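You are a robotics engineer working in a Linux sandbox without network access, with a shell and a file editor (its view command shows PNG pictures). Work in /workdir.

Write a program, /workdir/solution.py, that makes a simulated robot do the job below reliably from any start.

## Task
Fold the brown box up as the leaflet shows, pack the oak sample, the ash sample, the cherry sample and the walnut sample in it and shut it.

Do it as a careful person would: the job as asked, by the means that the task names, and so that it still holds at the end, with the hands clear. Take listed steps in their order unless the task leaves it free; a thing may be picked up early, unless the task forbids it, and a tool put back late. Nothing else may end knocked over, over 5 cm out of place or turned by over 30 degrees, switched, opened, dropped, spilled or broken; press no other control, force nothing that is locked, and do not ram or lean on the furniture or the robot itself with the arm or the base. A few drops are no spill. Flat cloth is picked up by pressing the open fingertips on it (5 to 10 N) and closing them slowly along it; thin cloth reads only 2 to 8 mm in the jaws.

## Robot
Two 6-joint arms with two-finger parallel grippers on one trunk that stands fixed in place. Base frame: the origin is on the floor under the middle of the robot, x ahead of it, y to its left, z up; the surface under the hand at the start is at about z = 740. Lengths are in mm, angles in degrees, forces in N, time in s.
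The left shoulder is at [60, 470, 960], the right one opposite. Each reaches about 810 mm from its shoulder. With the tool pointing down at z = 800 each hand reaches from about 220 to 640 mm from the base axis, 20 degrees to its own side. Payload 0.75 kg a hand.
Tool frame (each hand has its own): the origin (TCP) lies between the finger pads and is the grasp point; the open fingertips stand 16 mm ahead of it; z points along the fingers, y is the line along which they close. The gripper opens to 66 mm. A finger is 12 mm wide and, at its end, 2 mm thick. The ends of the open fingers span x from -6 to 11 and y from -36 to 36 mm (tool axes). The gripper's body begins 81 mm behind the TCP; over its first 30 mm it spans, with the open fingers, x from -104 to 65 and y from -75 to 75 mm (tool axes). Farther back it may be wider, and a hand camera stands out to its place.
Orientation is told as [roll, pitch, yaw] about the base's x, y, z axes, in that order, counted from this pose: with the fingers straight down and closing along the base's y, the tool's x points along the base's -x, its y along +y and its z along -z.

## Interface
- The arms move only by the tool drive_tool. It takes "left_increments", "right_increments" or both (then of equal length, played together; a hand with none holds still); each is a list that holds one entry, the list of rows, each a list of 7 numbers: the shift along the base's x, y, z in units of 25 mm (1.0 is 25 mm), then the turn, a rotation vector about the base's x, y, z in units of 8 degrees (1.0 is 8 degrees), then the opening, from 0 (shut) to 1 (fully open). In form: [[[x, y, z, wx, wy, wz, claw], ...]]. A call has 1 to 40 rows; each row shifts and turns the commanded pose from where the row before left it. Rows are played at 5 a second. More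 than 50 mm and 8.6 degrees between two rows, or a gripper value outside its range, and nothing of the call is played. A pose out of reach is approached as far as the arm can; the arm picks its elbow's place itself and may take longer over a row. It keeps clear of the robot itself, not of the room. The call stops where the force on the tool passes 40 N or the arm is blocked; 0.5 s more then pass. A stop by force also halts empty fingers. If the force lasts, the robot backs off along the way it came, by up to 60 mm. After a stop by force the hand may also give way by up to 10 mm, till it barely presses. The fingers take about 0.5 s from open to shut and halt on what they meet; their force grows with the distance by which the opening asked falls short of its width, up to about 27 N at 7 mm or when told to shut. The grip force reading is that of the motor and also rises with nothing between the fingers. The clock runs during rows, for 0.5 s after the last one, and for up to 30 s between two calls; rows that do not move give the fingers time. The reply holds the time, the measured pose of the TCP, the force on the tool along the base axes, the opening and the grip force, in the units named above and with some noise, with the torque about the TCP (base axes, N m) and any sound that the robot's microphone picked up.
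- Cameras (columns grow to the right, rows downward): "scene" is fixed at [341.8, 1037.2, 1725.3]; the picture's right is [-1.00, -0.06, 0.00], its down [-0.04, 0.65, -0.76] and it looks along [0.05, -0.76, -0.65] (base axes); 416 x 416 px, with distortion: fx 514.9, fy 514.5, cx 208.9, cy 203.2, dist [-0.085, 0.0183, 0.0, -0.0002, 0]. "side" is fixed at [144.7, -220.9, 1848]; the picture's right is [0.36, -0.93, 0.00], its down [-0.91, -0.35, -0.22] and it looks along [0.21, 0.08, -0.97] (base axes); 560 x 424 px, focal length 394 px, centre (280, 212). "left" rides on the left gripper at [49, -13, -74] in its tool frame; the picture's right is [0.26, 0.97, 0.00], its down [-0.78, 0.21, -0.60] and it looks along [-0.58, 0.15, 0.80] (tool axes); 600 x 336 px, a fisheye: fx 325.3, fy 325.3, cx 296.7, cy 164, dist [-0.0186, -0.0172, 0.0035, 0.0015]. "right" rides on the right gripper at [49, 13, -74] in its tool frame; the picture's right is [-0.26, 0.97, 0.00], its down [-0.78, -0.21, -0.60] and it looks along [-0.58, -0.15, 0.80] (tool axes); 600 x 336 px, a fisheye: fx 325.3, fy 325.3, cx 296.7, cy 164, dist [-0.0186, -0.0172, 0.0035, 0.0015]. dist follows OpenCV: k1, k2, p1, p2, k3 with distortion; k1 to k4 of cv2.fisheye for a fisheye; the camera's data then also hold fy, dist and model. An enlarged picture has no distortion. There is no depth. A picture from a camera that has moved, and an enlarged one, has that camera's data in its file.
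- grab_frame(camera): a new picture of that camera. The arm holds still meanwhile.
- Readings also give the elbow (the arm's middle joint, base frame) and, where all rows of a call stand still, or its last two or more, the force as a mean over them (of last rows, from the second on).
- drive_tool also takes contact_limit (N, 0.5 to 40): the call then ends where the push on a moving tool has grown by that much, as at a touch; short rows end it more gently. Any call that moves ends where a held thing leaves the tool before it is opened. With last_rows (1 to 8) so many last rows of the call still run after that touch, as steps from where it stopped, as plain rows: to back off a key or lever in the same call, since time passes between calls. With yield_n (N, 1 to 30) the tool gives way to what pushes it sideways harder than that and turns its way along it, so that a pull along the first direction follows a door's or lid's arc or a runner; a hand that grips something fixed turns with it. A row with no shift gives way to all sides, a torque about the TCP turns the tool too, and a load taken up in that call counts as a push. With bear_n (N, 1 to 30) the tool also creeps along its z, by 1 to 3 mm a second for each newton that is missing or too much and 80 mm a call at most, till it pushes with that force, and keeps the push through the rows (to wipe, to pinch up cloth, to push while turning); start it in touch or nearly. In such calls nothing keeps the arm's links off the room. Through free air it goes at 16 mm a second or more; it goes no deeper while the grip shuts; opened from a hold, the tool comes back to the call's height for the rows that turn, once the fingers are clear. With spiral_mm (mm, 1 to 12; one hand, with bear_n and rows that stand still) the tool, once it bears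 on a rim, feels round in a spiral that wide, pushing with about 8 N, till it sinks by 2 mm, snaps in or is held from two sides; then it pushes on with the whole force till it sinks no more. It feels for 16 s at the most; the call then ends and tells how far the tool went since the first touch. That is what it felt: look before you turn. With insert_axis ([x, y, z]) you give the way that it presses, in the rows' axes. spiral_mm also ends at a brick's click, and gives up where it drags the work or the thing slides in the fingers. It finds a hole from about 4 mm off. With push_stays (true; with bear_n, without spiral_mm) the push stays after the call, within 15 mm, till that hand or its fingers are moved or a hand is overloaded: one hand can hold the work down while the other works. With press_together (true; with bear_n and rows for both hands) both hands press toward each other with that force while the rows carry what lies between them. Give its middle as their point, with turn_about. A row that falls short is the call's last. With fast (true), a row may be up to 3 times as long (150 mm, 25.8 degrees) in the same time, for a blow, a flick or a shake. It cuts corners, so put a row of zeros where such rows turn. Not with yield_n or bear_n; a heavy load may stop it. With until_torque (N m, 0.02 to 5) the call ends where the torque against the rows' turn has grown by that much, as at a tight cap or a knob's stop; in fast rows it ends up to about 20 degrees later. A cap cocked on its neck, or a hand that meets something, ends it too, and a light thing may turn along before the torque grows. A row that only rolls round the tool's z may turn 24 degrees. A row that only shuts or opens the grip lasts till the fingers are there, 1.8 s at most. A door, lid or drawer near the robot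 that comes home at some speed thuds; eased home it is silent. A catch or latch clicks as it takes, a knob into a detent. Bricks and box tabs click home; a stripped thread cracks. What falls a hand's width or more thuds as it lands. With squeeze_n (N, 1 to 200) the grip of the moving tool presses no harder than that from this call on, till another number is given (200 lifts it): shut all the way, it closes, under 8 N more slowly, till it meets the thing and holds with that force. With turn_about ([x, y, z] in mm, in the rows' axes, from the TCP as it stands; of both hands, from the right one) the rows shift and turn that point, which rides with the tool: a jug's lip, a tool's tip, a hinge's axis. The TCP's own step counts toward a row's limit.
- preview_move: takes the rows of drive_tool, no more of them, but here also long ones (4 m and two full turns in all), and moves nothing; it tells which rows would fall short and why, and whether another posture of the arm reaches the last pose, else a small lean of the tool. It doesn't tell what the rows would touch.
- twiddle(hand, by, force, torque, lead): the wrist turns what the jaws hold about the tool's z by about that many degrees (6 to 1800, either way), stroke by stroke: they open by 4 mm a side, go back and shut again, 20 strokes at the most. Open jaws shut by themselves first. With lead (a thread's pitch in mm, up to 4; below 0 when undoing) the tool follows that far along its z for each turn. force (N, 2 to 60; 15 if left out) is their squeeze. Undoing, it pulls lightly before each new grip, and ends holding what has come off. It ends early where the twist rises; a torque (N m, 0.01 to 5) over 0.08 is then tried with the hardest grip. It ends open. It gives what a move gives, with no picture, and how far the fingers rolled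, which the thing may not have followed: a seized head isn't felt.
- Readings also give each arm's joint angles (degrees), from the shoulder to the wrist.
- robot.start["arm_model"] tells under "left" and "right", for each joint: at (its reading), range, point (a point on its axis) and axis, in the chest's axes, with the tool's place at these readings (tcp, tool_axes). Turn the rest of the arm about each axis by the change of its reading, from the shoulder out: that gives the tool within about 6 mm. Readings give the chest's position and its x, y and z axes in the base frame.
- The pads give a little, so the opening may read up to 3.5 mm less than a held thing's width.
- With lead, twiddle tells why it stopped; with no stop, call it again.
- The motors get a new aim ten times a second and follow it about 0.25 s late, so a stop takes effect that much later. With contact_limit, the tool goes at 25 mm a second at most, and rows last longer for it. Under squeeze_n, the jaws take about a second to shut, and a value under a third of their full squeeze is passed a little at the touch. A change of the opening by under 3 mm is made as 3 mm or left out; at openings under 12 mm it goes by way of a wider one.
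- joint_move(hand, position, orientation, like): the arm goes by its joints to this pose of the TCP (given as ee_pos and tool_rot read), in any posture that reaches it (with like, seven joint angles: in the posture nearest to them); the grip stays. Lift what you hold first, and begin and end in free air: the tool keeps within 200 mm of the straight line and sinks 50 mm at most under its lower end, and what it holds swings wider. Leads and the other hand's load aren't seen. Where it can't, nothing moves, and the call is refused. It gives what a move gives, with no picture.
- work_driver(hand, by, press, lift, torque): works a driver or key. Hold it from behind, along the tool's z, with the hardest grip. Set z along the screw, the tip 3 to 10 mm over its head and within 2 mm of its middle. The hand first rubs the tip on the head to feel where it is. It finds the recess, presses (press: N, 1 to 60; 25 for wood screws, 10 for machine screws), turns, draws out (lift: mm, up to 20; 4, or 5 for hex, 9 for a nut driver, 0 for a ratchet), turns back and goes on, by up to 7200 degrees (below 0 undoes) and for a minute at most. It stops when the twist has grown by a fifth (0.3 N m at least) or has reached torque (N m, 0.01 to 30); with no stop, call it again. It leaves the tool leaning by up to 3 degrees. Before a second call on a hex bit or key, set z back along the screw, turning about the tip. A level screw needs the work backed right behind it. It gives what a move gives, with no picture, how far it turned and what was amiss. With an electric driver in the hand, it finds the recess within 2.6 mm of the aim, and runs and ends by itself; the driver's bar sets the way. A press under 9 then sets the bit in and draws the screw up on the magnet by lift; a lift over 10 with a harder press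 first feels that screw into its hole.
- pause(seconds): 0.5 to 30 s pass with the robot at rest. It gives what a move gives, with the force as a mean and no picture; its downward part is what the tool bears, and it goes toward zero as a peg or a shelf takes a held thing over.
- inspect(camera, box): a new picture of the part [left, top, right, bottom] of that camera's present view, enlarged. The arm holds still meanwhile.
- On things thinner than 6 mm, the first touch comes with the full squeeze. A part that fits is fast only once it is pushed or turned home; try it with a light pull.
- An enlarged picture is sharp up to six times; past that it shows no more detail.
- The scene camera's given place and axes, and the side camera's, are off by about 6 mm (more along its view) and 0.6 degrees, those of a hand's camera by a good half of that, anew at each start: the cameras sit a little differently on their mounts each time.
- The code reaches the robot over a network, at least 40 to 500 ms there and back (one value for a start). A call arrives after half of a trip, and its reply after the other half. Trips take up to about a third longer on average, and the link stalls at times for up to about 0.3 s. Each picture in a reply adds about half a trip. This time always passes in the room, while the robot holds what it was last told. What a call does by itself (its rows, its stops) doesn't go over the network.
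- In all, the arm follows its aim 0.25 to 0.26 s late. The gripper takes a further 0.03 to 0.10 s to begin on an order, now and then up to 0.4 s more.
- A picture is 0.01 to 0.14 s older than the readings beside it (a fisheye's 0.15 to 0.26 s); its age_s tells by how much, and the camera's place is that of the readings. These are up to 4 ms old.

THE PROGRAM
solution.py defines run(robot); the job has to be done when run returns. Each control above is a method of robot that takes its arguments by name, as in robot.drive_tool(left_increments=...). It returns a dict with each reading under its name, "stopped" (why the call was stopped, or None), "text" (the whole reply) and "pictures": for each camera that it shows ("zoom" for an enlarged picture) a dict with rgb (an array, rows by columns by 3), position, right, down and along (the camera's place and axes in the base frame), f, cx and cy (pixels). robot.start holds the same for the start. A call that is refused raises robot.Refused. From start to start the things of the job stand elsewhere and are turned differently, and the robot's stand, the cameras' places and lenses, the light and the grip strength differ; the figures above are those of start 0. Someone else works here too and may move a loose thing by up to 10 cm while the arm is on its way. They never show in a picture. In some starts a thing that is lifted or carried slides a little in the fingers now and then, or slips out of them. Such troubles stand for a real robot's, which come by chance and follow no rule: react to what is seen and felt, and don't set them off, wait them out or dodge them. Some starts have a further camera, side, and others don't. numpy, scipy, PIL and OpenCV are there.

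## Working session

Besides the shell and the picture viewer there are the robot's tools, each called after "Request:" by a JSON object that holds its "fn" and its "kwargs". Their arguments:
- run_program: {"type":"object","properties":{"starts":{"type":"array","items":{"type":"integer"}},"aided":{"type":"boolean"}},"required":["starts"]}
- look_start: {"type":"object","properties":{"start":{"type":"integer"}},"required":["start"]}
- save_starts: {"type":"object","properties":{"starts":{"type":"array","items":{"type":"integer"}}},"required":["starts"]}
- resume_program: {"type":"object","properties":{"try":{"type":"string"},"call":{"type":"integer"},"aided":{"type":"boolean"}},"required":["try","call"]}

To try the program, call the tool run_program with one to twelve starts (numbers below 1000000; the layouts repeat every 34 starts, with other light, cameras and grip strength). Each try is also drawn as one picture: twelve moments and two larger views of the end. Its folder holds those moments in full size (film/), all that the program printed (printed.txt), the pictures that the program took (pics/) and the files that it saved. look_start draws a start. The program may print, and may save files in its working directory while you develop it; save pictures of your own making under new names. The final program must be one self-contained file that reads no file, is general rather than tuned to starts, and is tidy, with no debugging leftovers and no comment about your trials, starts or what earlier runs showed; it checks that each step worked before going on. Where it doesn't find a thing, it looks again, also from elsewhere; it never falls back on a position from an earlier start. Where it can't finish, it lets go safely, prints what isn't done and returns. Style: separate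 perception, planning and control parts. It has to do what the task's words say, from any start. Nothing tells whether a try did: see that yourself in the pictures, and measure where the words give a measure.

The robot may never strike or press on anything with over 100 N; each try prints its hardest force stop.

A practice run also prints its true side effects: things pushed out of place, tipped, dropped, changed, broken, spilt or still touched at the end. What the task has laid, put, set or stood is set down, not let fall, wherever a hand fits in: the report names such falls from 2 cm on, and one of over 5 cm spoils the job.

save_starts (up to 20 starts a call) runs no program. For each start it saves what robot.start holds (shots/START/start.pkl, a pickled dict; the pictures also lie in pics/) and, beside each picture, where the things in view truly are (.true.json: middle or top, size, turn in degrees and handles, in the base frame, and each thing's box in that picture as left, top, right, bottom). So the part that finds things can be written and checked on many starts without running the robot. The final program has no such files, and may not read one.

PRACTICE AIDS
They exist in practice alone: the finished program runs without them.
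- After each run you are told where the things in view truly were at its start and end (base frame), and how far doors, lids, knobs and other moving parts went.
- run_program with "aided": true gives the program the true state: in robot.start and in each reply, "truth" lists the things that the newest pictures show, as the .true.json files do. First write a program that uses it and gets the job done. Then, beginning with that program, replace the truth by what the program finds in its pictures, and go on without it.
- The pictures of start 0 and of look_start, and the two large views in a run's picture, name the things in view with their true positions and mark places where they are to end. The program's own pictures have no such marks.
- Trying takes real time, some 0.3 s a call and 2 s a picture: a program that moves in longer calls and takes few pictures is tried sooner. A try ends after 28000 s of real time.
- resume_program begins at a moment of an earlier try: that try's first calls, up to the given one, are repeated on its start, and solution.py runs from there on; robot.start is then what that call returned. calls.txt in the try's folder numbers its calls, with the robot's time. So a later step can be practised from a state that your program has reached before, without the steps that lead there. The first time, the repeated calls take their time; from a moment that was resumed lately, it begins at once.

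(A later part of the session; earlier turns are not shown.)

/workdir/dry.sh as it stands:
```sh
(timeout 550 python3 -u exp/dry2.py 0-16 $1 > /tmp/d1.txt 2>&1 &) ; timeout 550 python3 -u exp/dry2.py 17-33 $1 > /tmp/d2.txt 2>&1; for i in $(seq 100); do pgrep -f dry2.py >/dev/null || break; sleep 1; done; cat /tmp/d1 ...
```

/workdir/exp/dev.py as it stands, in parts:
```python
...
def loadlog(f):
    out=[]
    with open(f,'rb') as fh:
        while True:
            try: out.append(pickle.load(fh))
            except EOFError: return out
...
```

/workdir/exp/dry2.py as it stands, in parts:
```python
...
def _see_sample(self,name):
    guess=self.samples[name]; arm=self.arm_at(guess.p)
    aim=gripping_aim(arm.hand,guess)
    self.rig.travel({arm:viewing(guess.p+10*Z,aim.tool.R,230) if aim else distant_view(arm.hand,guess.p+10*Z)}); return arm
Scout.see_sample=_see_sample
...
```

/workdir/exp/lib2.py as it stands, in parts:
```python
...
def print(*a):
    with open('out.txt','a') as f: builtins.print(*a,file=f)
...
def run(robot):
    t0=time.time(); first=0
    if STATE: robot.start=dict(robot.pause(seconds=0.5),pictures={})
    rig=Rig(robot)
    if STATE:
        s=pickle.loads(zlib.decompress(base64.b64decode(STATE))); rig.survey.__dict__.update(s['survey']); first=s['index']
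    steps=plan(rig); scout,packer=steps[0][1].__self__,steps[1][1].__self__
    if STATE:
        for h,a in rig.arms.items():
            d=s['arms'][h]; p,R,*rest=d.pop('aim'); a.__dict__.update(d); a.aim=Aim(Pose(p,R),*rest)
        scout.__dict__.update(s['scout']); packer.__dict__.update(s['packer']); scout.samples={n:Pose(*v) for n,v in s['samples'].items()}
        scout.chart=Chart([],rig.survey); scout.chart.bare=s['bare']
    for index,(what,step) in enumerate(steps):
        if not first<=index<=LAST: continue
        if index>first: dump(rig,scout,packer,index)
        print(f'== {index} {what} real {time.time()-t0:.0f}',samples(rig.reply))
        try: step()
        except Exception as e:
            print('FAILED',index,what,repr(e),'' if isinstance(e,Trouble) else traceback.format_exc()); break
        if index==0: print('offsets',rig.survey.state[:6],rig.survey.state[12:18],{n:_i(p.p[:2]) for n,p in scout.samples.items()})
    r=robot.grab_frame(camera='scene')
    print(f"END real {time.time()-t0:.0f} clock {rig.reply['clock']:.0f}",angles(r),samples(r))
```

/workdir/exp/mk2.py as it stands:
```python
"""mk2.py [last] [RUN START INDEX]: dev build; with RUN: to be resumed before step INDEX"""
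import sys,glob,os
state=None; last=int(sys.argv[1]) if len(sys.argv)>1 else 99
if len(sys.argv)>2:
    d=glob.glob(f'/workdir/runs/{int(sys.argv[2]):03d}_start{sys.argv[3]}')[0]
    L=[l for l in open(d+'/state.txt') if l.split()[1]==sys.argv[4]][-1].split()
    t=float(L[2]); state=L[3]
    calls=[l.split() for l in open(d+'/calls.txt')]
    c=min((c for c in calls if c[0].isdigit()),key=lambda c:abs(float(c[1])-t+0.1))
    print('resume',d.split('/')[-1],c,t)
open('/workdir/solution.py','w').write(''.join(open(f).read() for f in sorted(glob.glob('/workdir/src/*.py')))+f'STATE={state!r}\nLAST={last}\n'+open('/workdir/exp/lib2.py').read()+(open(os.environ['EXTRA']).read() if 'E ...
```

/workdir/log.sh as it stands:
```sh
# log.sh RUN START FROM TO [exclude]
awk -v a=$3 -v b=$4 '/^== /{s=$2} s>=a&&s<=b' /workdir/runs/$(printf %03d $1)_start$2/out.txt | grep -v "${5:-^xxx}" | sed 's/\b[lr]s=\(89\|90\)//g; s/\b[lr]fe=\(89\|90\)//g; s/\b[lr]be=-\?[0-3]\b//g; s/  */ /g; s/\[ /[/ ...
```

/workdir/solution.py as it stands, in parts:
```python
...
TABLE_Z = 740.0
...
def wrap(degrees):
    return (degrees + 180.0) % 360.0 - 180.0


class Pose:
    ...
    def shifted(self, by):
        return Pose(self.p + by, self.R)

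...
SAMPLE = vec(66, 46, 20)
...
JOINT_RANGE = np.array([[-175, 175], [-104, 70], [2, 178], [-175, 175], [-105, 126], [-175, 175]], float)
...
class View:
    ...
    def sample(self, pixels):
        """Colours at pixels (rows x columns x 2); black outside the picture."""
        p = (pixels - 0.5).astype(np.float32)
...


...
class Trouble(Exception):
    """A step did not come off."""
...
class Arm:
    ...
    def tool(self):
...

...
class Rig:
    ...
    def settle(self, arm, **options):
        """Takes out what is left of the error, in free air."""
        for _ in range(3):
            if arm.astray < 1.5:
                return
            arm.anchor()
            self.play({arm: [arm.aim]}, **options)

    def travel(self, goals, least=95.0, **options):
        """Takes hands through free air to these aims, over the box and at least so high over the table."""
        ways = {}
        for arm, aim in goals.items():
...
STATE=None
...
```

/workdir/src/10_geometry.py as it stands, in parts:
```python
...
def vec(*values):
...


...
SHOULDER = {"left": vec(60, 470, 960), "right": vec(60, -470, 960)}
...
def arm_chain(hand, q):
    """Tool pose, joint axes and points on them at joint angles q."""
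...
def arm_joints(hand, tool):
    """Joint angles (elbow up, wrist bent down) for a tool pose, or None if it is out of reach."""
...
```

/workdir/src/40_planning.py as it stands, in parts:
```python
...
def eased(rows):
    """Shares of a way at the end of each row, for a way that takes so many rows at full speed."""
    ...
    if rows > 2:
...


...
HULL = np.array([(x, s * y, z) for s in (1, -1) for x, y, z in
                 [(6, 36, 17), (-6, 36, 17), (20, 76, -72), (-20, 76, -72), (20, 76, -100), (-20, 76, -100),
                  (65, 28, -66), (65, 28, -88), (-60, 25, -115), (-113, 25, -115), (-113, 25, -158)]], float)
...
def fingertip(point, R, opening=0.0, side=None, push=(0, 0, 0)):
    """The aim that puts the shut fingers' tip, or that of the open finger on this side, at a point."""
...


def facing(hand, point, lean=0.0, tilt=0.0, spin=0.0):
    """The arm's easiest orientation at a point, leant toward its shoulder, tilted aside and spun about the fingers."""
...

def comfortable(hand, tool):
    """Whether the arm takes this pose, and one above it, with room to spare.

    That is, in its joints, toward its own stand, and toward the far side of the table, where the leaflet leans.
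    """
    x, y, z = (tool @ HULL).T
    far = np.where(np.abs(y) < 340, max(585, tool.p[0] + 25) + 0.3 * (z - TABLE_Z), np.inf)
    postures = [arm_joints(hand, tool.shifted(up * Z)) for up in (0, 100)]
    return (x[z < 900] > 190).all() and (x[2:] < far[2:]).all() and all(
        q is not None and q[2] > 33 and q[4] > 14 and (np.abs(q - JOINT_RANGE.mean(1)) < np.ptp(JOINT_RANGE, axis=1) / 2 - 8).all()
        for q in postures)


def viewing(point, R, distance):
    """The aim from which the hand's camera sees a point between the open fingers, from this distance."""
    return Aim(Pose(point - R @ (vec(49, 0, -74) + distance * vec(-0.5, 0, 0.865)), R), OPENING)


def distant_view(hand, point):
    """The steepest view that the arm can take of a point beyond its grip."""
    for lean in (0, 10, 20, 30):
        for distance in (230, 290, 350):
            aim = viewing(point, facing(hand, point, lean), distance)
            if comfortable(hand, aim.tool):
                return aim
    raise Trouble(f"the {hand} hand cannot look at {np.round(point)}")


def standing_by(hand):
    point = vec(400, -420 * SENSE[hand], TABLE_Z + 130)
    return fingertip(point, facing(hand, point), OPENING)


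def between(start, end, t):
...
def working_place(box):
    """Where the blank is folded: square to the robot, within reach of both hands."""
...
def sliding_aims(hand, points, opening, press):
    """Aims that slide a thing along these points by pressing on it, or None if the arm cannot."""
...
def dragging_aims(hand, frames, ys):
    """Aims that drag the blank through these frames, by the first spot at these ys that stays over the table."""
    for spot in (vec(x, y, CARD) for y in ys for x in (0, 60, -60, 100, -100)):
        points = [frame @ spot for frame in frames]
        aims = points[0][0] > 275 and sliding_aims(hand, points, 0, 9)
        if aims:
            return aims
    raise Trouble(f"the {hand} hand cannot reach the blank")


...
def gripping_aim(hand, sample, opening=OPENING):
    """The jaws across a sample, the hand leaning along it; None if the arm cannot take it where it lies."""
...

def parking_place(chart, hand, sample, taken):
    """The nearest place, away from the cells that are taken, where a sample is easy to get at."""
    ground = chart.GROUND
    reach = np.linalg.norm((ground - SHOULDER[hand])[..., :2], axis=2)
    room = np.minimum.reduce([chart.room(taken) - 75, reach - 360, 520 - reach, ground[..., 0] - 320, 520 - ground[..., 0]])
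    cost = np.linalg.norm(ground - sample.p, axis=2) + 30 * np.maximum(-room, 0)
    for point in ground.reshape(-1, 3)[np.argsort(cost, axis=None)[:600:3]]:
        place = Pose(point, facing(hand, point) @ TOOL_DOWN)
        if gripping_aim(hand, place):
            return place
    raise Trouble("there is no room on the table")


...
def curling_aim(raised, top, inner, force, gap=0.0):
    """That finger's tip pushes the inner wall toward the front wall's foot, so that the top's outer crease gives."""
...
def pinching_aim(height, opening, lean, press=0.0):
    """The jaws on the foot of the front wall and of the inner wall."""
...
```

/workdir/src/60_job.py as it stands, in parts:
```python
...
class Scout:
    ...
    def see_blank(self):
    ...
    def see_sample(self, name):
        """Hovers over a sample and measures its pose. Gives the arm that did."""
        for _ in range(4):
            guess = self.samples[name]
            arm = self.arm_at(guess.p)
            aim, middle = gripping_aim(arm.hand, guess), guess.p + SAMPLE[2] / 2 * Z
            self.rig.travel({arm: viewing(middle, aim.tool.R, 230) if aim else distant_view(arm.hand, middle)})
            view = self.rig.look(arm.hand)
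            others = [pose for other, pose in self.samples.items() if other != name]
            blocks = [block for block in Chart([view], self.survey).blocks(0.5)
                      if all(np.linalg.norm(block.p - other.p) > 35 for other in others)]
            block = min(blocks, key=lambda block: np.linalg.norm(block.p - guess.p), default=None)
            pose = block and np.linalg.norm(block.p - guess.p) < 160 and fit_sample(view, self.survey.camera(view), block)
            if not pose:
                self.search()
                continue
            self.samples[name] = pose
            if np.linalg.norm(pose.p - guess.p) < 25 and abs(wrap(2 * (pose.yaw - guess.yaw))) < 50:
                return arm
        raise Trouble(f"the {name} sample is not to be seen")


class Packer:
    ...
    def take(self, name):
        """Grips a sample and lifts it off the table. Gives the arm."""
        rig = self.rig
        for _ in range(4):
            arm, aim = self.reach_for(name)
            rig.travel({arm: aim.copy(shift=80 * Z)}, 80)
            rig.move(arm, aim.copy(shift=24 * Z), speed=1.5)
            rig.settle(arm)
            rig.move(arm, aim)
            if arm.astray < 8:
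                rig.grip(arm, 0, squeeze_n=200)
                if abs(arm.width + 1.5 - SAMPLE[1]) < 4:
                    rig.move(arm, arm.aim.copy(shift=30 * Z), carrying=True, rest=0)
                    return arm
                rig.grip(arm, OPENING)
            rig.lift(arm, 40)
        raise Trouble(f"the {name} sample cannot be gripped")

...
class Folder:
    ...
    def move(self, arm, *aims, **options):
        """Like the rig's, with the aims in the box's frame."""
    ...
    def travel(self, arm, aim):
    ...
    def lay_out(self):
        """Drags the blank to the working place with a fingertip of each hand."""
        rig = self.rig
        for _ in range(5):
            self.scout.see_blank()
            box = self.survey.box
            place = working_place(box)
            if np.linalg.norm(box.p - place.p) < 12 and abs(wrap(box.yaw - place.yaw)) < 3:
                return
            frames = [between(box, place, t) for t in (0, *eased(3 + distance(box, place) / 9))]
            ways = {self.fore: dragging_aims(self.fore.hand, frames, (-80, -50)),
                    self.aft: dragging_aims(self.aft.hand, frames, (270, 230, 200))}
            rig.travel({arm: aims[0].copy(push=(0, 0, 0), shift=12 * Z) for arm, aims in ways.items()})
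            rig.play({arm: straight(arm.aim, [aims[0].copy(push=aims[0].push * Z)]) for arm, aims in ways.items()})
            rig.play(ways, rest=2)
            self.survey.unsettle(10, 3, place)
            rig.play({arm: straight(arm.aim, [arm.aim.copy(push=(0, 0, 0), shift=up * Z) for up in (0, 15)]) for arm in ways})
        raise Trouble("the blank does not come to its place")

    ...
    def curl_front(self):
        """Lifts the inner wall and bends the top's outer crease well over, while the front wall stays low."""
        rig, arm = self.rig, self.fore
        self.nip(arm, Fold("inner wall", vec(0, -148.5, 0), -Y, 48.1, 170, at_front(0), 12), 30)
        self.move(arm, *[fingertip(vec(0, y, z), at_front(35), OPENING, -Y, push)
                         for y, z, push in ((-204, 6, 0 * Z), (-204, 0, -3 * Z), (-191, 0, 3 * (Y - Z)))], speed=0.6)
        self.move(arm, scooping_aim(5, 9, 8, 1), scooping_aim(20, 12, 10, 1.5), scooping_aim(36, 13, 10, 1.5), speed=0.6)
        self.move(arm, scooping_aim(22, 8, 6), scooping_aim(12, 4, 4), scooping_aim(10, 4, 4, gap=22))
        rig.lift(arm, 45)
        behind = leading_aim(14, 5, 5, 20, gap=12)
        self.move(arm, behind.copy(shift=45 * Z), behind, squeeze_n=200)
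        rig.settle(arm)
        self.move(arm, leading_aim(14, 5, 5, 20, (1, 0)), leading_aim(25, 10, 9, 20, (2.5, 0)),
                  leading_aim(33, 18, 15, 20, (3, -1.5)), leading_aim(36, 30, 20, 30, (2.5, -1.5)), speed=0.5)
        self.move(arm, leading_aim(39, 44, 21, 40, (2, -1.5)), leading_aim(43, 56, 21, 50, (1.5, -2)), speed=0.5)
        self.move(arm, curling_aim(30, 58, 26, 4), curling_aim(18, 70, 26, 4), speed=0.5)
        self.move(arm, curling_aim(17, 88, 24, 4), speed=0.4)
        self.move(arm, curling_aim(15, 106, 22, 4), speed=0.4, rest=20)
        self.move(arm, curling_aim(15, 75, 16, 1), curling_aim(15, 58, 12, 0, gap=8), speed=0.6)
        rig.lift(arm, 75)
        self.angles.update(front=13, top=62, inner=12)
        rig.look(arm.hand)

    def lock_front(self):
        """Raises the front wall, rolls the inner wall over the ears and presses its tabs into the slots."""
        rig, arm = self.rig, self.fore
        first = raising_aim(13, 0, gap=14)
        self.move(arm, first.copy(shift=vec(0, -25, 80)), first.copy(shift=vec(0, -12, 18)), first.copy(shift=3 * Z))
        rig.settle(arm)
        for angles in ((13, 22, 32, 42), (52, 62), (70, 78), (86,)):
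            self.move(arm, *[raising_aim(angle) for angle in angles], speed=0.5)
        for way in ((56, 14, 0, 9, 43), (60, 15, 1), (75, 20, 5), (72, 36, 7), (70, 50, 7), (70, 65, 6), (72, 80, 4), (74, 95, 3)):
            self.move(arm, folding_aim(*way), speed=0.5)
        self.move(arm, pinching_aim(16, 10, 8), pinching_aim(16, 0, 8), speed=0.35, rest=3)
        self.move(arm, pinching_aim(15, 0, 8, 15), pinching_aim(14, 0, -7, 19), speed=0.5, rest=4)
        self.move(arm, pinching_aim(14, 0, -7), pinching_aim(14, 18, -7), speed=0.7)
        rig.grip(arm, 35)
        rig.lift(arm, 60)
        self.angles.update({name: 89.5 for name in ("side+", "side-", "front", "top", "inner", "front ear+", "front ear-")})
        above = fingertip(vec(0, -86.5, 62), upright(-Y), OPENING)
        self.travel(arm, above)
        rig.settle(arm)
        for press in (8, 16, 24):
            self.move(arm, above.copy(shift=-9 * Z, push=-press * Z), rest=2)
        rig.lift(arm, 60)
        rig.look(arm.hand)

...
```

```bash
cd /workdir && F='s/\b[lr]be=-\?[0-9]*//g; s/_front//; s/  */ /g; s/; the commanded.*//'; for s in 10 13 16 18 27 12 8; do echo "--- $s"; ./log.sh 56 $s 6 6 | sed "$F" | cut -c1-110| awk '/^[0-9]+ lock/{n++} n>=11&&n<=17' ; done
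```

```text
--- 10
333 lock R[-3 -94 23] e[-3 -1 -3] F[0 1 5] w36 iw=39 wt=97 fw=88 B(-3,-1,-1) 
335 lock R[-1 -94 15] e[-1 -1 -3] F[2 3 4] w25 iw=58 fw=89 wt=98 B(-3,-1,-1) 
337 lock R[-2 -90 14] e[-2 3 1] F[5 5 0] w21 iw=65 fw=89 wt=95 B(-3,-1,-1) 
339 lock R[-2 -83 16] e[-2 5 -0] F[6 7 -5] w19 fw=89 iw=78 wt=86 B(-3,-1,-1) 
343 lock R[-1 -84 14] e[-1 5 -0] F[-3 -1 22] w20 iw=86 fw=90 wt=79 B(-4,-1,-1) 
345 lock R[-2 -83 16] e[-2 1 2] F[-5 -2 5] w20 iw=84 fw=90 wt=80 B(-3,-1,-1) 
348 grip<lock R[-1 -83 16] e[-1 1 2] F[1 1 -0] w35 iw=74 fw=88 wt=81 B(-3,-1,-1) 
349 lift<lock R[-4 -83 72] e[-4 1 -2] F[1 0 -4] w35 iw=48 wt=62 fw=52 lfe=84 rfe=86 ls=86 rs=88 B(-3,-1,-1) 
354 lock R[-3 -88 61] e[-3 -1 -1] F[-2 -3 2] w66 iw=48 wt=62 fw=52 lfe=84 rfe=86 rs=88 ls=86 B(-3,-1,-1) 
355 settle<lock R[1 -87 61] e[1 -1 -1] F[-2 1 -0] w66 iw=48 wt=62 fw=52 rfe=86 lfe=84 rs=88 ls=86 B(-3,-1,-1) 
--- 13
388 lock R[-4 -93 22] e[-4 -0 -4] F[1 1 5] w37 iw=37 wt=97 fw=88 B(5,-3,-0) 
STOP stopped in row 3 (right hand): the held thing left the tool
391 lock R[-3 -93 17] e[-3 0 -1] F[2 2 2] w26 iw=54 fw=89 wt=97 B(3,-2,-0) 
393 lock R[-2 -89 16] e[-2 4 3] F[3 4 4] w20 iw=64 fw=89 wt=96 B(3,-2,-0) 
395 lock R[-3 -82 18] e[-3 6 2] F[3 5 -1] w18 iw=78 fw=89 wt=86 B(3,-1,-0) 
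399 lock R[-2 -83 15] e[-2 5 1] F[-5 -1 27] w17 iw=95 fw=90 wt=74 rfe=91 rs=88 B(3,-1,-0) 
402 lock R[-2 -82 14] e[-2 2 0] F[-4 -2 4] w19 iw=89 fw=90 wt=78 rfe=91 lfe=91 rs=88 ls=88 B(3,-1,-0) 
403 grip<lock R[-1 -81 14] e[-1 3 -0] F[-5 -3 2] w35 iw=78 fw=88 wt=77 rs=88 ls=88 B(3,-1,-0) 
405 lift<lock R[-3 -82 72] e[-3 2 -2] F[-0 -0 -3] w35 iw=51 wt=58 fw=51 lfe=84 rfe=86 rs=86 ls=85 B(3,-1,-0) 
410 lock R[-0 -88 60] e[-0 -1 -2] F[-2 -1 1] w64 iw=51 wt=58 fw=51 rfe=86 lfe=84 rs=86 ls=85 B(3,-1,-0) 
411 settle<lock R[1 -87 62] e[1 -0 -0] F[-5 -4 0] w64 iw=51 wt=58 fw=51 rfe=86 lfe=84 rs=86 ls=85 B(3,-1,-0) 
412 settle<lock R[-1 -85 61] e[-1 1 -1] F[6 3 -2] w64 iw=51 wt=58 fw=51 rfe=86 lfe=84 rs=86 ls=85 B(3,-1,-0) 
413 settle<lock R[-1 -85 63] e[-1 1 1] F[4 3 -2] w64 iw=51 wt=58 fw=51 rfe=86 lfe=84 rs=86 ls=85 B(3,0,-0) 
--- 16
398 lock R[-0 -94 24] e[-0 -1 -1] F[1 1 6] w36 iw=32 wt=98 fw=89 B(3,-0,-0) 
STOP stopped in row 3 (right hand): the held thing left the tool
402 lock R[0 -95 17] e[0 -1 -1] F[-2 -4 2] w27 iw=52 fw=89 wt=97 B(3,-0,-0) 
404 lock R[0 -92 17] e[0 1 4] F[4 2 5] w20 iw=64 fw=89 wt=96 B(3,-0,-0) 
406 lock R[0 -85 19] e[0 3 3] F[5 4 -1] w18 fw=89 iw=75 wt=88 B(3,-0,-0) 
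411 lock R[1 -85 16] e[1 3 2] F[-5 -5 28] w18 iw=86 fw=90 wt=79 B(3,-1,-0) 
413 lock R[0 -86 15] e[0 -2 1] F[-4 -7 3] w19 iw=88 fw=90 wt=79 B(4,-1,-0) 
414 grip<lock R[-1 -82 15] e[-1 2 1] F[-1 -1 2] w35 iw=74 fw=88 wt=78 B(4,-1,-0) 
416 lift<lock R[-3 -82 73] e[-3 2 -1] F[0 0 -4] w35 iw=50 wt=59 fw=52 lfe=84 rfe=87 ls=86 B(4,-1,-0) 
420 lock R[-1 -86 60] e[-1 1 -2] F[0 -0 2] w66 iw=50 wt=59 fw=52 rfe=87 lfe=84 ls=86 B(4,-1,-0) 
422 settle<lock R[-1 -88 62] e[-1 -2 -0] F[-3 -2 1] w66 iw=50 wt=59 fw=52 rfe=87 lfe=84 ls=86 B(4,-1,-0) 
423 settle<lock R[0 -87 61] e[0 -1 -1] F[4 3 -2] w66 iw=50 wt=59 fw=52 rfe=87 lfe=84 ls=86 B(4,-1,-0) 
--- 18
326 lock L[-1 -95 23] e[-1 -2 -2] F[3 3 6] w35 iw=40 wt=97 fw=88 B(1,2,0) 
STOP stopped in row 3 (left hand): the held thing left the tool
330 lock L[-1 -93 16] e[-1 0 -1] F[2 1 0] w27 iw=55 fw=89 wt=97 B(1,2,0) 
332 lock L[-1 -90 16] e[-1 3 3] F[1 3 6] w21 iw=64 fw=89 wt=96 B(1,2,0) 
335 lock L[-1 -83 18] e[-1 6 2] F[3 4 -2] w18 fw=89 iw=77 wt=87 B(1,3,0) 
339 lock L[-1 -84 15] e[-1 4 1] F[-3 -2 27] w17 iw=93 fw=90 wt=75 lfe=91 B(0,3,0) 
342 lock L[-1 -82 14] e[-1 2 -0] F[-1 -1 6] w21 iw=85 fw=90 wt=80 lfe=91 B(0,3,0) 
343 grip<lock L[0 -80 13] e[0 4 -1] F[-2 -2 2] w35 iw=76 fw=88 wt=79 ls=88 rs=88 B(0,3,0) 
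345 lift<lock L[-4 -83 70] e[-4 1 -4] F[-1 -0 -3] w35 iw=51 wt=61 fw=52 rfe=83 lfe=87 ls=86 rs=85 B(0,3,0) 
350 lock L[-0 -87 59] e[-0 -1 -3] F[-0 -1 2] w63 iw=51 wt=61 fw=52 lfe=87 rfe=83 ls=86 rs=85 B(0,3,0) 
351 settle<lock L[-0 -87 63] e[-0 -0 1] F[-2 -2 -1] w63 iw=51 wt=61 fw=52 lfe=87 rfe=83 ls=86 rs=85 B(0,3,0) 
--- 27
471 lock R[-2 -94 22] e[-2 -1 -3] F[2 2 6] w36 iw=38 wt=97 fw=88 B(6,-2,0) 
473 lock R[-1 -94 16] e[-1 -1 -2] F[1 1 4] w26 iw=54 fw=89 wt=98 B(6,-2,0) 
474 lock R[-0 -91 16] e[-0 2 3] F[1 3 -0] w20 iw=63 fw=89 wt=96 B(6,-2,0) 
477 lock R[-1 -84 17] e[-1 5 1] F[5 6 -4] w18 fw=89 iw=73 wt=90 B(6,-2,0) 
481 lock R[-1 -85 14] e[-1 3 0] F[-1 -1 24] w17 iw=94 fw=90 wt=75 rfe=91 rs=88 B(6,-2,0) 
484 lock R[1 -86 15] e[1 -2 1] F[-2 -4 2] w18 iw=96 fw=89 wt=73 rs=88 ls=88 B(7,-2,0) 
486 grip<lock R[1 -82 15] e[1 2 1] F[-2 -2 2] w35 iw=78 fw=88 wt=76 rs=88 ls=88 B(7,-2,0) 
488 lift<lock R[-2 -82 74] e[-2 2 0] F[0 -0 -4] w34 iw=53 wt=62 fw=52 lfe=84 rfe=86 rs=86 ls=86 B(7,-2,0) 
492 lock R[-1 -86 62] e[-1 0 0] F[-2 -2 2] w64 iw=53 wt=62 fw=52 lfe=84 rfe=86 rs=86 ls=86 B(7,-2,0) 
--- 12
374 lock R[-1 -94 23] e[-1 -0 -2] F[2 1 5] w37 iw=35 wt=98 fw=90 B(6,-0,-0) 
376 lock R[-1 -94 17] e[-1 -1 -1] F[1 1 6] w27 iw=53 fw=90 wt=98 B(6,-0,-0) 
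377 lock R[-0 -92 16] e[-0 2 3] F[3 3 1] w20 iw=63 fw=89 wt=96 B(6,-0,-0) 
380 lock R[-0 -84 18] e[-0 4 2] F[6 7 -4] w18 fw=89 iw=78 wt=86 B(6,-0,-0) 
384 lock R[-0 -85 15] e[-0 3 1] F[-4 -3 25] w18 iw=91 fw=90 wt=76 B(6,-1,-0) 
386 lock R[1 -86 16] e[1 -2 2] F[-5 -5 2] w18 iw=98 fw=90 wt=81 B(6,-0,-0) heard: click, click 
388 grip<lock R[2 -84 16] e[2 -0 2] F[-3 -4 2] w35 iw=98 fw=90 wt=81 B(6,-0,-0) 
389 lift<lock R[-1 -85 72] e[-1 -0 -2] F[1 1 -2] w35 wt=81 iw=98 fw=90 B(6,-0,-0) 
394 lock R[1 -87 62] e[1 -0 0] F[0 2 1] w64 wt=81 iw=98 fw=90 B(6,-0,-0) 
--- 8
356 lock R[-2 -96 22] e[-2 -3 -4] F[1 1 5] w36 iw=38 wt=97 fw=88 B(-1,-1,-0) 
STOP stopped in row 3 (right hand): the held thing left the tool
360 lock R[-0 -96 16] e[-0 -2 -2] F[3 1 2] w27 iw=54 fw=89 wt=97 B(-1,-1,-0) 
361 lock R[0 -92 15] e[0 1 2] F[4 3 4] w21 iw=63 fw=89 wt=96 B(-1,-0,-0) 
364 lock R[-1 -85 17] e[-1 3 1] F[1 4 -3] w18 iw=80 fw=89 wt=85 B(-1,-0,-0) 
368 lock R[-1 -90 10] e[-1 -2 -4] F[-4 -5 23] w9 iw=99 fw=90 wt=81 B(-1,-0,-0) heard: click, click 
370 lock R[-2 -87 11] e[-2 -3 -3] F[-4 -6 0] w18 iw=98 fw=90 wt=81 B(-1,-0,-0) 
372 grip<lock R[-1 -85 11] e[-1 -1 -3] F[-2 -2 1] w35 iw=98 fw=90 wt=81 B(-1,-0,-0) 
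373 lift<lock R[-0 -84 73] e[-0 -0 -1] F[4 2 -2] w35 wt=81 iw=98 fw=90 B(-1,-0,-0) 
378 lock R[-1 -87 61] e[-1 -0 -1] F[1 -0 2] w66 wt=81 iw=98 fw=90 B(-2,-0,-0) 
379 settle<lock R[-0 -87 61] e[-0 -0 -1] F[-4 -3 1] w66 wt=81 iw=98 fw=90 B(-2,-0,-0) 
```

```bash
cd /workdir && ./log.sh 56 11 2 2 | cut -c1-150 | tail -32; ./log.sh 56 20 1 1 | cut -c1-220; ./log.sh 56 13 1 4 | grep -B3 -A3 "out of reach" | cut -c1-200
```

```text
60 lay_out R[-123 -53 2] e[-1 1 -1] F[6 -1 8] w0 L[-24 283 4] e[-1 1 1] F[5 -3 10] w0 B(-58,16,-5) 
61 lay_out R[-3 -80 15] e[-3 -0 -3] F[3 2 -2] w0 L[-3 271 16] e[-3 1 -2] F[1 -2 -2] w0 B(42,5,11) 
64 see_blank<lay_out L[-46 265 165] e[-1 -0 -0] F[2 -1 -2] w66 R[-52 -151 163] e[-2 -1 -2] F[1 1 -2] w66 B(42,5,11) 
 see left True [147. 289. 0.1 4.3] [445.9 -67.6 12.7] [48.9 -1.6 10.7] B(-5,9,0)
 see right True [208. 381. 0.2 3.8] [446. -65.1 12.7] [0. 2.5 -0.1] B(-6,7,0)
68 lay_out R[2 -79 17] e[2 1 2] F[2 1 1] w0 L[1 271 15] e[1 1 -0] F[0 -1 1] w0 B(-6,7,0) 
69 lay_out R[-5 -82 0] e[-5 -2 -3] F[-5 -2 16] w0 L[-1 273 3] e[-1 3 0] F[-5 8 20] w0 B(-6,7,0) 
72 lay_out R[-65 -68 1] e[-2 1 -2] F[8 1 6] w0 L[0 277 3] e[-2 2 0] F[-1 -4 9] w0 B(-21,10,-4) 
74 lay_out R[-4 -79 16] e[-4 1 -2] F[1 0 -2] w0 L[-2 272 16] e[-2 2 -2] F[1 -1 -3] w0 B(26,5,7) 
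77 see_blank<lay_out L[-44 264 166] e[0 -2 1] F[1 -2 -2] w66 R[-52 -151 164] e[-2 -2 -2] F[5 3 -1] w66 B(26,5,7) 
 see left True [158. 323. 0.1 2.9] [430.6 -63.8 8.9] [33.6 2.2 6.9] B(-7,5,0)
 see right True [202. 402. 0.1 1.3] [430.4 -63.1 8.9] [-0.2 0.7 0. ] B(-7,4,0)
80 lay_out R[1 -80 16] e[1 -0 1] F[-2 -2 2] w0 L[-1 270 14] e[-1 0 -1] F[-1 1 1] w0 B(-7,4,0) 
82 lay_out R[-1 -82 1] e[-1 -2 -2] F[-3 -3 13] w0 L[-2 271 3] e[-2 1 0] F[-3 3 19] w0 B(-7,4,0) 
84 lay_out R[-43 -78 1] e[1 -0 -2] F[8 2 6] w0 L[-4 272 3] e[-3 1 0] F[1 1 16] w0 B(-16,5,-2) 
86 lay_out R[-3 -79 15] e[-3 1 -3] F[2 2 -2] w0 L[-2 271 16] e[-2 1 -2] F[1 -1 -3] w0 B(16,4,5) 
89 see_blank<lay_out L[-44 266 165] e[-0 0 -0] F[1 0 -3] w66 R[-50 -149 164] e[-0 1 -1] F[4 4 -0] w66 B(16,4,5) 
 see left True [176. 318. 0.1 2.1] [420.8 -64. 7.1] [23.8 2. 5.1] B(-7,4,-0)
 see right True [202. 385. 0.1 1.2] [420.7 -64.2 7.1] [-0. -0.2 0. ] B(-7,4,-0)
93 lay_out R[0 -79 17] e[0 1 2] F[-1 -1 2] w0 L[-0 272 14] e[-0 2 -1] F[-1 0 1] w0 B(-7,4,-0) 
94 lay_out R[-3 -82 1] e[-3 -2 -2] F[-2 -1 15] w0 L[-0 271 3] e[-0 1 0] F[-2 3 17] w0 B(-7,4,-0) 
97 lay_out R[-31 -81 1] e[0 -2 -2] F[7 1 5] w0 L[0 271 4] e[-0 1 1] F[-7 2 16] w0 B(-12,4,-1) 
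98 lay_out R[-1 -82 15] e[-1 -2 -3] F[1 0 -3] w0 L[2 270 19] e[2 0 1] F[0 0 -3] w0 B(11,5,4) 
101 see_blank<lay_out L[-44 263 166] e[0 -2 1] F[1 -1 -3] w66 R[-49 -153 163] e[1 -3 -2] F[4 4 -1] w66 B(11,5,4) 
 see left True [179. 325. 0.1 1.7] [415.2 -64.1 5.8] [18.2 1.9 3.8] B(-7,4,0)
 see right True [195. 372. 0.1 0.7] [414.8 -64.3 5.8] [-0.4 -0.2 -0. ] B(-6,4,0)
105 lay_out R[0 -77 17] e[0 3 2] F[0 -0 2] w0 L[1 271 15] e[1 1 0] F[0 -0 1] w0 B(-6,4,0) 
106 lay_out R[-3 -80 1] e[-3 -0 -2] F[-1 1 16] w0 L[-2 273 3] e[-2 3 0] F[-6 6 20] w0 B(-6,4,0) 
109 lay_out R[-23 -83 1] e[-0 -3 -2] F[8 0 5] w0 L[-0 270 3] e[-1 0 0] F[-6 10 16] w0 B(-13,-0,-2) 
110 lay_out R[-3 -84 14] e[-3 -4 -4] F[-1 1 -3] w0 L[1 267 19] e[1 -3 1] F[1 -1 -3] w0 B(5,-0,2) 
FAILED 2 laying the blank out Trouble('the blank does not come to its place') 
END real 131 clock 110 oak[414, 372, 750]-34/0 ash[475, -340, 750]-108/0 che[549, 373, 750]48/0 wal[612, -385, 750]91/0
== 1 making room real 37 oak[230, 417, 750]-60/0 ash[317, -298, 750]31/0 che[536, 398, 750]47/0 wal[416, -437, 750]121/0
STOP None ["left hand out of reach, approached as far as the arm can: row 12 (row 12: the arm would meet the robot's body; short by 10.0 mm and 1.0 degrees)"]
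42 see_sample<reach_for L[-98 494 176] e[9 -2 6] F[2 0 0] w66 B(0,1,0) left hand out of reach, approached as far as the arm can: row 12 (row 12: the ar 
STOP None ["left hand out of reach, approached as far as the arm can: row 1 (row 1: the arm would meet the robot's body; short by 13.0 mm and 2.0 degrees)"]
45 slide<reach_for L[-98 494 176] e[0 0 0] F[2 -1 2] w63 B(0,1,0) left hand out of reach, approached as far as the arm can: row 1 (row 1: the arm oak[230, 417, 750]-60/0 
FAILED 1 making room Trouble('a pose is out of reach') 
END real 44 clock 45 oak[230, 417, 750]-60/0 ash[317, -298, 750]31/0 che[536, 398, 750]47/0 wal[416, -437, 750]121/0
146 nip<fold_up R[86 -55 15] e[2 0 8] F[-15 -10 4] w60 B(4,-4,0) 
147 settle<nip R[82 -55 3] e[-1 -0 -4] F[-8 -5 3] w60 B(4,-4,0) 
148 settle<nip R[87 -53 13] e[4 2 6] F[-1 -1 2] w60 B(4,-4,0) 
STOP None ['right hand out of reach, approached as far as the arm can: row 1 (row 1: joint 2 at its end (1 is at the shoulder); short by 12.0 mm and 2.0 degrees)']
149 settle<nip R[87 -53 13] e[4 2 6] F[-1 -1 3] w60 B(4,-4,0) right hand out of reach, approached as far as the arm can: row 1 (row 1: joint 2 
151 nip<fold_up R[75 -53 1] e[-1 2 -2] F[11 2 3] w61 B(4,-4,0) 
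152 nip<fold_up R[75 -52 -0] e[-1 3 -3] F[10 2 26] w60 B(4,-4,0) 
158 nip<fold_up R[75 -53 -0] e[-1 2 -3] F[5 -2 26] w59 B(4,-4,0) 
```

```bash
cd /workdir && for d in runs/053_* runs/056_*; do s=${d##*start}; r=${d:5:3}; echo "$r/$s $(./log.sh $((10#$r)) $s 2 2 | grep 'see right' | sed 's/.*\] \(\[[^]]*\]\) \[.*/\1/' | tr '\n' ' ')"; done
```

```text
053/1 [397.1 32.1 34.7] [411.6 -58.3 9.2] [408.6 -67.8 4.4] 
053/17 [343.8 -19.5 167.4] [399.8 55.3 175.7] 
053/2 [398.9 -230.3 -8.8] [397.8 -82.5 -0.6] [397.3 -65.3 1.4] 
053/27 
053/3 [429. -84.2 -10.1] [407.8 -66.5 -3.2] [401.5 -65.1 -0.3] 
053/32 [441.4 13.5 -169.6] [402.6 61. 180.7] 
053/4 [385.6 -15.6 8.1] [404.2 -61.4 3.4] 
053/5 [383. -139. 24.] [399.2 -74.6 5.3] [401.3 -68.7 2.9] 
053/6 [365.8 -114.2 -31.6] [397.5 -66.6 -6. ] [399.8 -66.4 -0.8] 
053/7 [473.8 -94. 34.9] [423.7 -71.9 14. ] [418.9 -67.6 7. ] [411. -65.2 5.1] [407.2 -65.4 4.2] 
056/10 [394. -75.9 32.8] [390.5 -64.2 9.5] [397.9 -67.9 3.9] 
056/11 [499. -56.6 18.4] [446. -65.1 12.7] [430.4 -63.1 8.9] [420.7 -64.2 7.1] [414.8 -64.3 5.8] 
056/12 [444.2 -97.5 5.3] [409.5 -70.3 4.3] [403.3 -64.9 3.1] 
056/13 [471.2 -83.6 23.3] [431.5 -65.9 10.2] [421.5 -64.7 7.5] [414.5 -64.2 5.7] [408.8 -65.7 4.6] 
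056/16 [336.4 -103. -11.4] [377.6 -69.6 -2.8] [389.4 -66.4 0.2] 
056/18 [422.5 44.4 -175.6] [402.4 65.1 179.5] 
056/20 
056/27 [357.1 -127.9 1.4] [391.8 -74.5 0.6] 
056/8 [434.9 -95.3 4. ] [406.7 -69.6 3.7] 
```

```bash
cd /workdir && python3 - <<'E'
exec(open('exp/dev.py').read())
L=loadlog('runs/056_start20/log.pkl')
a,r,s=L[-1]
t=arm_chain('left',a['left']['joints'])[0]; print(t.p,t.R,a['left']['joints']); P=t@HULL
print(np.c_[P,np.linalg.norm((P-SHOULDER['left'])[:,:2],axis=1)])
p=vec(230,417,750)
for lean in (0,-10,-20,-30):
  for d in (230,290):
    t=viewing(p,facing('left',p,lean),d).tool; P=t@HULL
    print(lean,d,t.p,np.linalg.norm((P-SHOULDER['left'])[:,:2],axis=1).min().round(),arm_joints('left',t),comfortable('left',t))
for lean in (0,-10,-20,-30,10):
    t=fingertip(p+10*Z,facing('left',p,lean),28).tool; P=t@HULL
    print(lean,t.p,np.linalg.norm((P-SHOULDER['left'])[:,:2],axis=1).min().round(),arm_joints('left',t),comfortable('left',t))
E
```

```text
[148.7 448.7 932. ] [[-1.   0.3  0. ]
 [ 0.3  1.   0. ]
 [-0.   0.  -1. ]] [ 16.8 -53.8 154.1  -1.5  79.    0.5]
[[ 153.5  485.3  915.9   94.8]
 [ 165.   481.8  916.   105.7]
 [ 149.8  525.7 1005.7  105.7]
 [ 188.2  514.2 1006.2  135.6]
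 [ 149.3  525.1 1033.7  104.9]
 [ 187.6  513.6 1034.2  134.9]
 [  93.1  492.7  997.9   40.1]
 [  92.7  492.2 1019.9   39.5]
 [ 211.1  453.  1048.3  152.1]
 [ 261.9  437.9 1049.   204.4]
 [ 261.1  437.  1092.   203.8]
 [ 133.   416.3  914.    90.6]
 [ 144.5  412.9  914.1  102. ]
 [ 106.5  380.  1001.7  101.3]
 [ 144.8  368.6 1002.2  132.2]
 [ 105.9  379.4 1029.7  101.5]
 [ 144.3  368.  1030.2  132.3]
 [  77.2  439.   996.4   35.4]
 [  76.7  438.5 1018.4   35.6]
 [ 196.9  405.1 1047.   151.5]
 [ 247.6  390.  1047.7  204. ]
 [ 246.8  389.1 1090.7  203.6]]
0 230 [167.  436.6 875. ] 55.0 [ 17.3 -39.6 160.6  -0.   59.   -0. ] False
0 290 [138.4 445.6 926.9] 33.0 [ 17.3 -55.5 155.6  -0.   79.9   0. ] True
-10 230 [188.7 429.9 884.5] 87.0 [ 17.3 -25.3 151.1  -0.   64.2  -0. ] False
-10 290 [169.1 436.  940.8] 68.0 [ 17.3 -37.5 146.3  -0.   81.2  -0. ] True
-20 230 [211.6 422.7 890. ] 123.0 [ 17.3 -12.6 141.3  -0.   71.2  -0. ] False
-20 290 [201.6 425.8 949. ] 113.0 [ 17.3 -22.  136.3  -0.   85.6  -0. ] True
-30 230 [235.1 415.4 891.2] 163.0 [ 17.3  -0.7 131.5   0.   79.1   0. ] True
-30 290 [235.  415.4 951.2] 162.0 [ 17.3  -7.8 125.9   0.   92.    0. ] True
0 [230.  417.  776.5] 116.0 [ 17.3   2.4 157.   -0.   20.6  -0. ] False
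-10 [232.7 416.1 776.2] 131.0 [ 17.3   7.5 149.5   0.   32.9   0. ] False
-20 [235.4 415.3 775.5] 148.0 [ 17.3  13.7 142.1   0.   44.1   0. ] True
-30 [237.9 414.5 774.3] 165.0 [ 17.3  20.5 134.9   0.   54.7  -0. ] True
10 [227.3 417.9 776.2] 100.0 [ 17.3  -0.9 164.4   0.    6.5  -0. ] False
```

```bash
cd /workdir
python3 - <<'E'
p='src/40_planning.py'; s=open(p).read()
a=s.index('def distant_view'); b=s.index('def standing_by')
s=s[:a]+s[b:]
s=s.replace('''def parking_place(''','''def sample_view(hand, sample):
    """The aim from which to measure a sample: with the hand turned as for the grip, else as steep as the arm can."""
    middle, grip = sample.p + SAMPLE[2] / 2 * Z, gripping_aim(hand, sample)
    for R in ([grip.tool.R] if grip else []) + [facing(hand, middle, lean) for lean in (0, -15, -30, 10, 20, 30)]:
        for distance in (230, 290):
            aim = viewing(middle, R, distance)
            if comfortable(hand, aim.tool):
                return aim
    raise Trouble(f"the {hand} hand cannot look at {np.round(middle)}")


def parking_place(''')
a=s.index('    x, y, z = (tool @ HULL).T'); b=s.index('def viewing')
s=s[:a]+'''    x, y, z = (tool @ HULL).T
    near = np.hypot(x - SHOULDER[hand][0], y - SHOULDER[hand][1]).min() < 90 or (x[z < 900] < 190).any()
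    far = (x > np.where(np.abs(y) < 340, max(585, tool.p[0] + 25) + 0.3 * (z - TABLE_Z), np.inf))[2:].any()
    postures = [arm_joints(hand, tool.shifted(up * Z)) for up in (0, 100)]
    return not near and not far and all(
        q is not None and q[2] > 33 and q[4] > 14 and (np.abs(q - JOINT_RANGE.mean(1)) < np.ptp(JOINT_RANGE, axis=1) / 2 - 8).all()
        for q in postures)


'''+s[b:]
s=s.replace("sliding_aims(hand, points, 0, 9)","sliding_aims(hand, points, 0, 8)")
open(p,'w').write(s)
p='src/60_job.py'; s=open(p).read()
s=s.replace('''            aim, middle = gripping_aim(arm.hand, guess), guess.p + SAMPLE[2] / 2 * Z
            self.rig.travel({arm: viewing(middle, aim.tool.R, 230) if aim else distant_view(arm.hand, middle)})
''','''            self.rig.travel({arm: sample_view(arm.hand, guess)})
''')
a=s.index('        rig = self.rig\n        for _ in range(5):\n            self.scout.see_blank()'); b=s.index('            ways = {self.fore: dragging')
s=s[:a]+'''        rig, way, gain = self.rig, np.inf, 1.0
        for tries in range(8):
            self.scout.see_blank()
            box = self.survey.box
            place = working_place(box)
            if np.linalg.norm(box.p - place.p) < 8 + tries and abs(wrap(box.yaw - place.yaw)) < 2.5 + tries / 4:
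                return
            way, before = distance(box, place), way
            gain = min(gain / max(1 - way / before, 0.3), 1 + 50 / way)
            frames = [between(box, place, gain * t) for t in (0, *eased(2.1 + gain * way / 13))]
'''+s[b:]
a=s.index('        self.move(arm, pinching_aim(16, 10, 8), pinching_aim(16, 0, 8)'); b=s.index('        rig.grip(arm, 35)')
s=s[:a]+'''        for _ in range(3):
            self.move(arm, pinching_aim(11, 24, -7), speed=0.7, rest=0)
            self.move(arm, pinching_aim(11, 0, -7), rest=2)
            self.move(arm, pinching_aim(12, 0, 9), speed=0.5, rest=2)
            if arm.width < 11:
                break
        self.move(arm, pinching_aim(12, 0, 8, 15), pinching_aim(11, 0, -7, 19), speed=0.5, rest=4)
        self.move(arm, pinching_aim(11, 0, -7), pinching_aim(11, 18, -7), speed=0.7)
'''+s[b:]
s=s.replace("curling_aim(15, 106, 22, 4), speed=0.4, rest=20)","curling_aim(15, 100, 22, 4), speed=0.4, rest=5)")
open(p,'w').write(s)
open('exp/mk2.py','w').write('''"""mk2.py [last] [RUN START[,START] INDEX]: dev build; with RUN: to be resumed before step INDEX"""
import sys,glob,os
state={}; last=int(sys.argv[1]) if len(sys.argv)>1 else 99
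if len(sys.argv)>2:
  for st in sys.argv[3].split(','):
    d=glob.glob(f'/workdir/runs/{int(sys.argv[2]):03d}_start{st}')[0]
    L=[l for l in open(d+'/state.txt') if l.split()[1]==sys.argv[4]][-1].split()
    t=float(L[2]); state[t]=L[3]
    calls=[l.split() for l in open(d+'/calls.txt')]
    c=min((c for c in calls if c[0].isdigit()),key=lambda c:abs(float(c[1])-t+0.1))
    print('resume',d.split('/')[-1],c[:2],t)
open('/workdir/solution.py','w').write(''.join(open(f).read() for f in sorted(glob.glob('/workdir/src/*.py')))+f'STATE={state!r}\\nLAST={last}\\n'+open('/workdir/exp/lib2.py').read()+(open(os.environ['EXTRA']).read() if 'EXTRA' in os.environ else ''))
''')
p='exp/lib2.py'; s=open(p).read()
s=s.replace("base64.b64decode(STATE)","base64.b64decode(STATE[min(STATE,key=lambda t:abs(t+0.8-robot.start['clock']))])")
open(p,'w').write(s)
p='exp/dry2.py'; s=open(p).read()
s=s.replace("    aim=gripping_aim(arm.hand,guess)\n","").replace("viewing(guess.p+10*Z,aim.tool.R,230) if aim else distant_view(arm.hand,guess.p+10*Z)","sample_view(arm.hand,guess)")
open(p,'w').write(s)
E
python3 exp/mk2.py 6 56 10,16,18 6
```

```text
resume 056_start10 ['144', '310.5'] 310.5
resume 056_start16 ['174', '376.1'] 376.1
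resume 056_start18 ['123', '303.1'] 303.1
```

Request:
{"fn": "resume_program", "kwargs": {"try": "056_start10", "call": 144, "aided": true}}

```text
start 10: the program ran to its end; ended at 368 s after 33 calls; force stops 0; side effects: sample box is still touched; picture: runs/057_start10/film.png
truly, at the start (base frame, mm): brown box middle [390.0, -76.0, 741.0], turned 33.0 degrees; oak sample middle [450.0, 372.0, 750.0], turned -30.0 degrees; brown box inside top [389.0, -75.0, 743.0], turned 33.0 degrees; ash sample middle [406.0, -419.0, 750.0], turned -89.0 degrees; cherry sample middle [628.0, 273.0, 750.0], turned 168.0 degrees; walnut sample middle [540.0, -530.0, 750.0], turned 91.0 degrees; brown box left front ear middle [359.0, -235.0, 741.0], turned to -0.0 degrees (shut 90.0, open 0.0); brown box left side middle [296.0, -136.0, 741.0], turned to 0.0 degrees (shut 90.0, open 0.0); brown box front wall middle [453.0, -175.0, 741.0], turned to -0.0 degrees (shut 90.0, open 0.0); brown box wall top middle [468.0, -199.0, 741.0], turned to -0.0 degrees (shut 90.0, open 0.0); brown box inner wall middle [483.0, -222.0, 741.0], turned to -0.0 degrees (shut 90.0, open 0.0); brown box lid middle [268.0, 116.0, 741.0], turned to -0.0 degrees (shut 90.0, open 0.0); brown box back wall middle [328.0, 22.0, 741.0], turned to -0.0 degrees (shut 90.0, open 0.0); brown box left lid wing middle [180.0, 64.0, 741.0], turned to 0.0 degrees (shut 90.0, open 0.0); brown box left back ear middle [234.0, -38.0, 741.0], turned to 0.0 degrees (shut 90.0, open 0.0); brown box right front ear middle [548.0, -115.0, 741.0], turned to -0.0 degrees (shut 90.0, open 0.0)
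truly, at the end (base frame, mm): brown box middle [397.0, -67.0, 741.0], turned 5.0 degrees; oak sample middle [450.0, 372.0, 750.0], turned -30.0 degrees; brown box inside top [397.0, -66.0, 743.0], turned 5.0 degrees; ash sample middle [406.0, -419.0, 750.0], turned -89.0 degrees; cherry sample middle [515.0, 452.0, 750.0], turned 178.0 degrees; walnut sample middle [540.0, -530.0, 750.0], turned 91.0 degrees; brown box back wall middle [387.0, 49.0, 741.0], turned to 0.2 degrees (shut 90.0, open 0.0); brown box wall top middle [405.0, -155.0, 792.0], turned to 85.7 degrees (shut 90.0, open 0.0); brown box left back ear middle [294.0, 40.0, 766.0], turned to -13.3 degrees (shut 90.0, open 0.0); brown box right back ear middle [483.0, 55.0, 766.0], turned to -19.2 degrees (shut 90.0, open 0.0); brown box inner wall middle [405.0, -152.0, 767.0], turned to 93.5 degrees (shut 90.0, open 0.0); brown box front wall middle [405.0, -159.0, 767.0], turned to 89.4 degrees (shut 90.0, open 0.0); brown box right front ear middle [463.0, -150.0, 767.0], turned to 89.6 degrees (shut 90.0, open 0.0); brown box left front ear middle [348.0, -160.0, 767.0], turned to 89.6 degrees (shut 90.0, open 0.0); brown box left side middle [311.0, -75.0, 767.0], turned to 89.0 degrees (shut 90.0, open 0.0); brown box right side middle [484.0, -60.0, 767.0], turned to 89.0 degrees (shut 90.0, open 0.0)
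truly, parts that move: brown box left front ear turns from 90 (shut) to 0 (open) degrees: -0 at the start, -31.6 to 140.7 on the way, 89.6 at the end; brown box left side turns from 90 (shut) to 0 (open) degrees: 0 at the start, 0 to 147.7 on the way, 89 at the end; brown box front wall turns from 90 (shut) to 0 (open) degrees: -0 at the start, -0.3 to 90.5 on the way, 89.4 at the end; brown box wall top turns from 90 (shut) to 0 (open) degrees: -0 at the start, -0 to 108.3 on the way, 85.7 at the end; brown box inner wall turns from 90 (shut) to 0 (open) degrees: -0 at the start, -0 to 109.3 on the way, 93.5 at the end; brown box lid turns from 90 (shut) to 0 (open) degrees: -0 at the start, -0.5 to -0 on the way, -0.4 at the end; brown box back wall turns from 90 (shut) to 0 (open) degrees: -0 at the start, -0 to 0.5 on the way, 0.2 at the end; brown box left lid wing turns from 90 (shut) to 0 (open) degrees: 0 at the start, 0 to 0.4 on the way, 0.4 at the end
```

```bash
cd /workdir; ls runs | tail -2; F='s/\b[lr]be=-\?[0-9]*//g; s/_front//; s/  */ /g; s/; the commanded.*//'; ./log.sh 57 10 6 6 | sed "$F" | cut -c1-110| tail -n +12
```

```text
056_start8
057_start10
333 lock R[-0 -97 37] e[-0 -4 -3] F[-4 -4 7] w45 iw=26 wt=88 fw=84 B(-3,-1,-1) 
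334 lock R[0 -96 32] e[0 -3 -1] F[-3 -4 7] w42 iw=39 wt=85 fw=85 B(-3,-1,-1) 
335 lock R[-0 -94 22] e[-0 -1 -3] F[2 3 5] w37 iw=38 wt=97 fw=88 B(-3,-1,-1) 
STOP stopped in row 3 (right hand): the held thing left the tool
339 lock R[0 -92 17] e[0 1 -1] F[-1 -2 2] w27 iw=54 fw=89 wt=97 B(-4,0,0) 
341 lock R[1 -89 17] e[1 4 4] F[4 4 4] w20 iw=63 fw=89 wt=96 B(-4,1,0) 
343 lock R[-2 -79 12] e[-2 2 1] F[-6 -5 5] w25 iw=67 fw=90 wt=93 B(-4,1,0) 
344 lock R[-2 -84 14] e[-2 4 3] F[-1 1 3] w13 iw=104 fw=90 wt=69 B(-4,2,0) 
347 lock R[-2 -84 13] e[-2 4 1] F[7 8 -1] w11 fw=90 iw=109 wt=70 ls=88 rs=88 B(-4,2,0) 
351 lock R[-1 -86 11] e[-1 2 0] F[-4 -3 26] w9 iw=98 fw=90 wt=83 B(-4,2,0) heard: click, click 
353 lock R[0 -85 9] e[0 -1 -2] F[-4 -4 1] w19 iw=96 fw=90 wt=83 B(-4,2,0) 
355 grip<lock R[0 -84 9] e[0 -0 -2] F[1 1 -1] w35 iw=96 fw=90 wt=83 B(-4,2,0) 
356 lift<lock R[-3 -84 68] e[-3 0 -3] F[1 2 -2] w35 wt=83 iw=96 fw=90 B(-4,2,0) 
361 lock R[-1 -87 59] e[-1 -1 -3] F[-1 0 2] w64 wt=83 iw=96 fw=90 B(-4,3,0) 
362 settle<lock R[-0 -87 63] e[-0 -0 1] F[-4 -3 1] w64 wt=83 iw=96 fw=90 B(-4,3,0) 
363 lock R[-1 -87 53] e[-1 -0 -0] F[1 2 14] w64 wt=83 iw=96 fw=90 B(-4,3,0) 
365 lock R[-1 -87 53] e[-1 -0 -0] F[-1 1 22] w64 wt=84 iw=96 fw=90 B(-4,3,0) 
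366 lock R[-1 -87 53] e[-1 -0 -0] F[1 1 31] w64 wt=86 iw=94 fw=90 B(-5,3,0) 
368 lift<lock R[0 -87 113] e[0 -0 -0] F[2 0 -3] w64 wt=86 iw=94 fw=89 B(-5,3,0) 
END real 47 clock 368 wt=86 iw=94 fw=89 oak[450, 372, 750]-30/0 ash[406, -419, 750]-89/0 che[515, 452, 750]178
```

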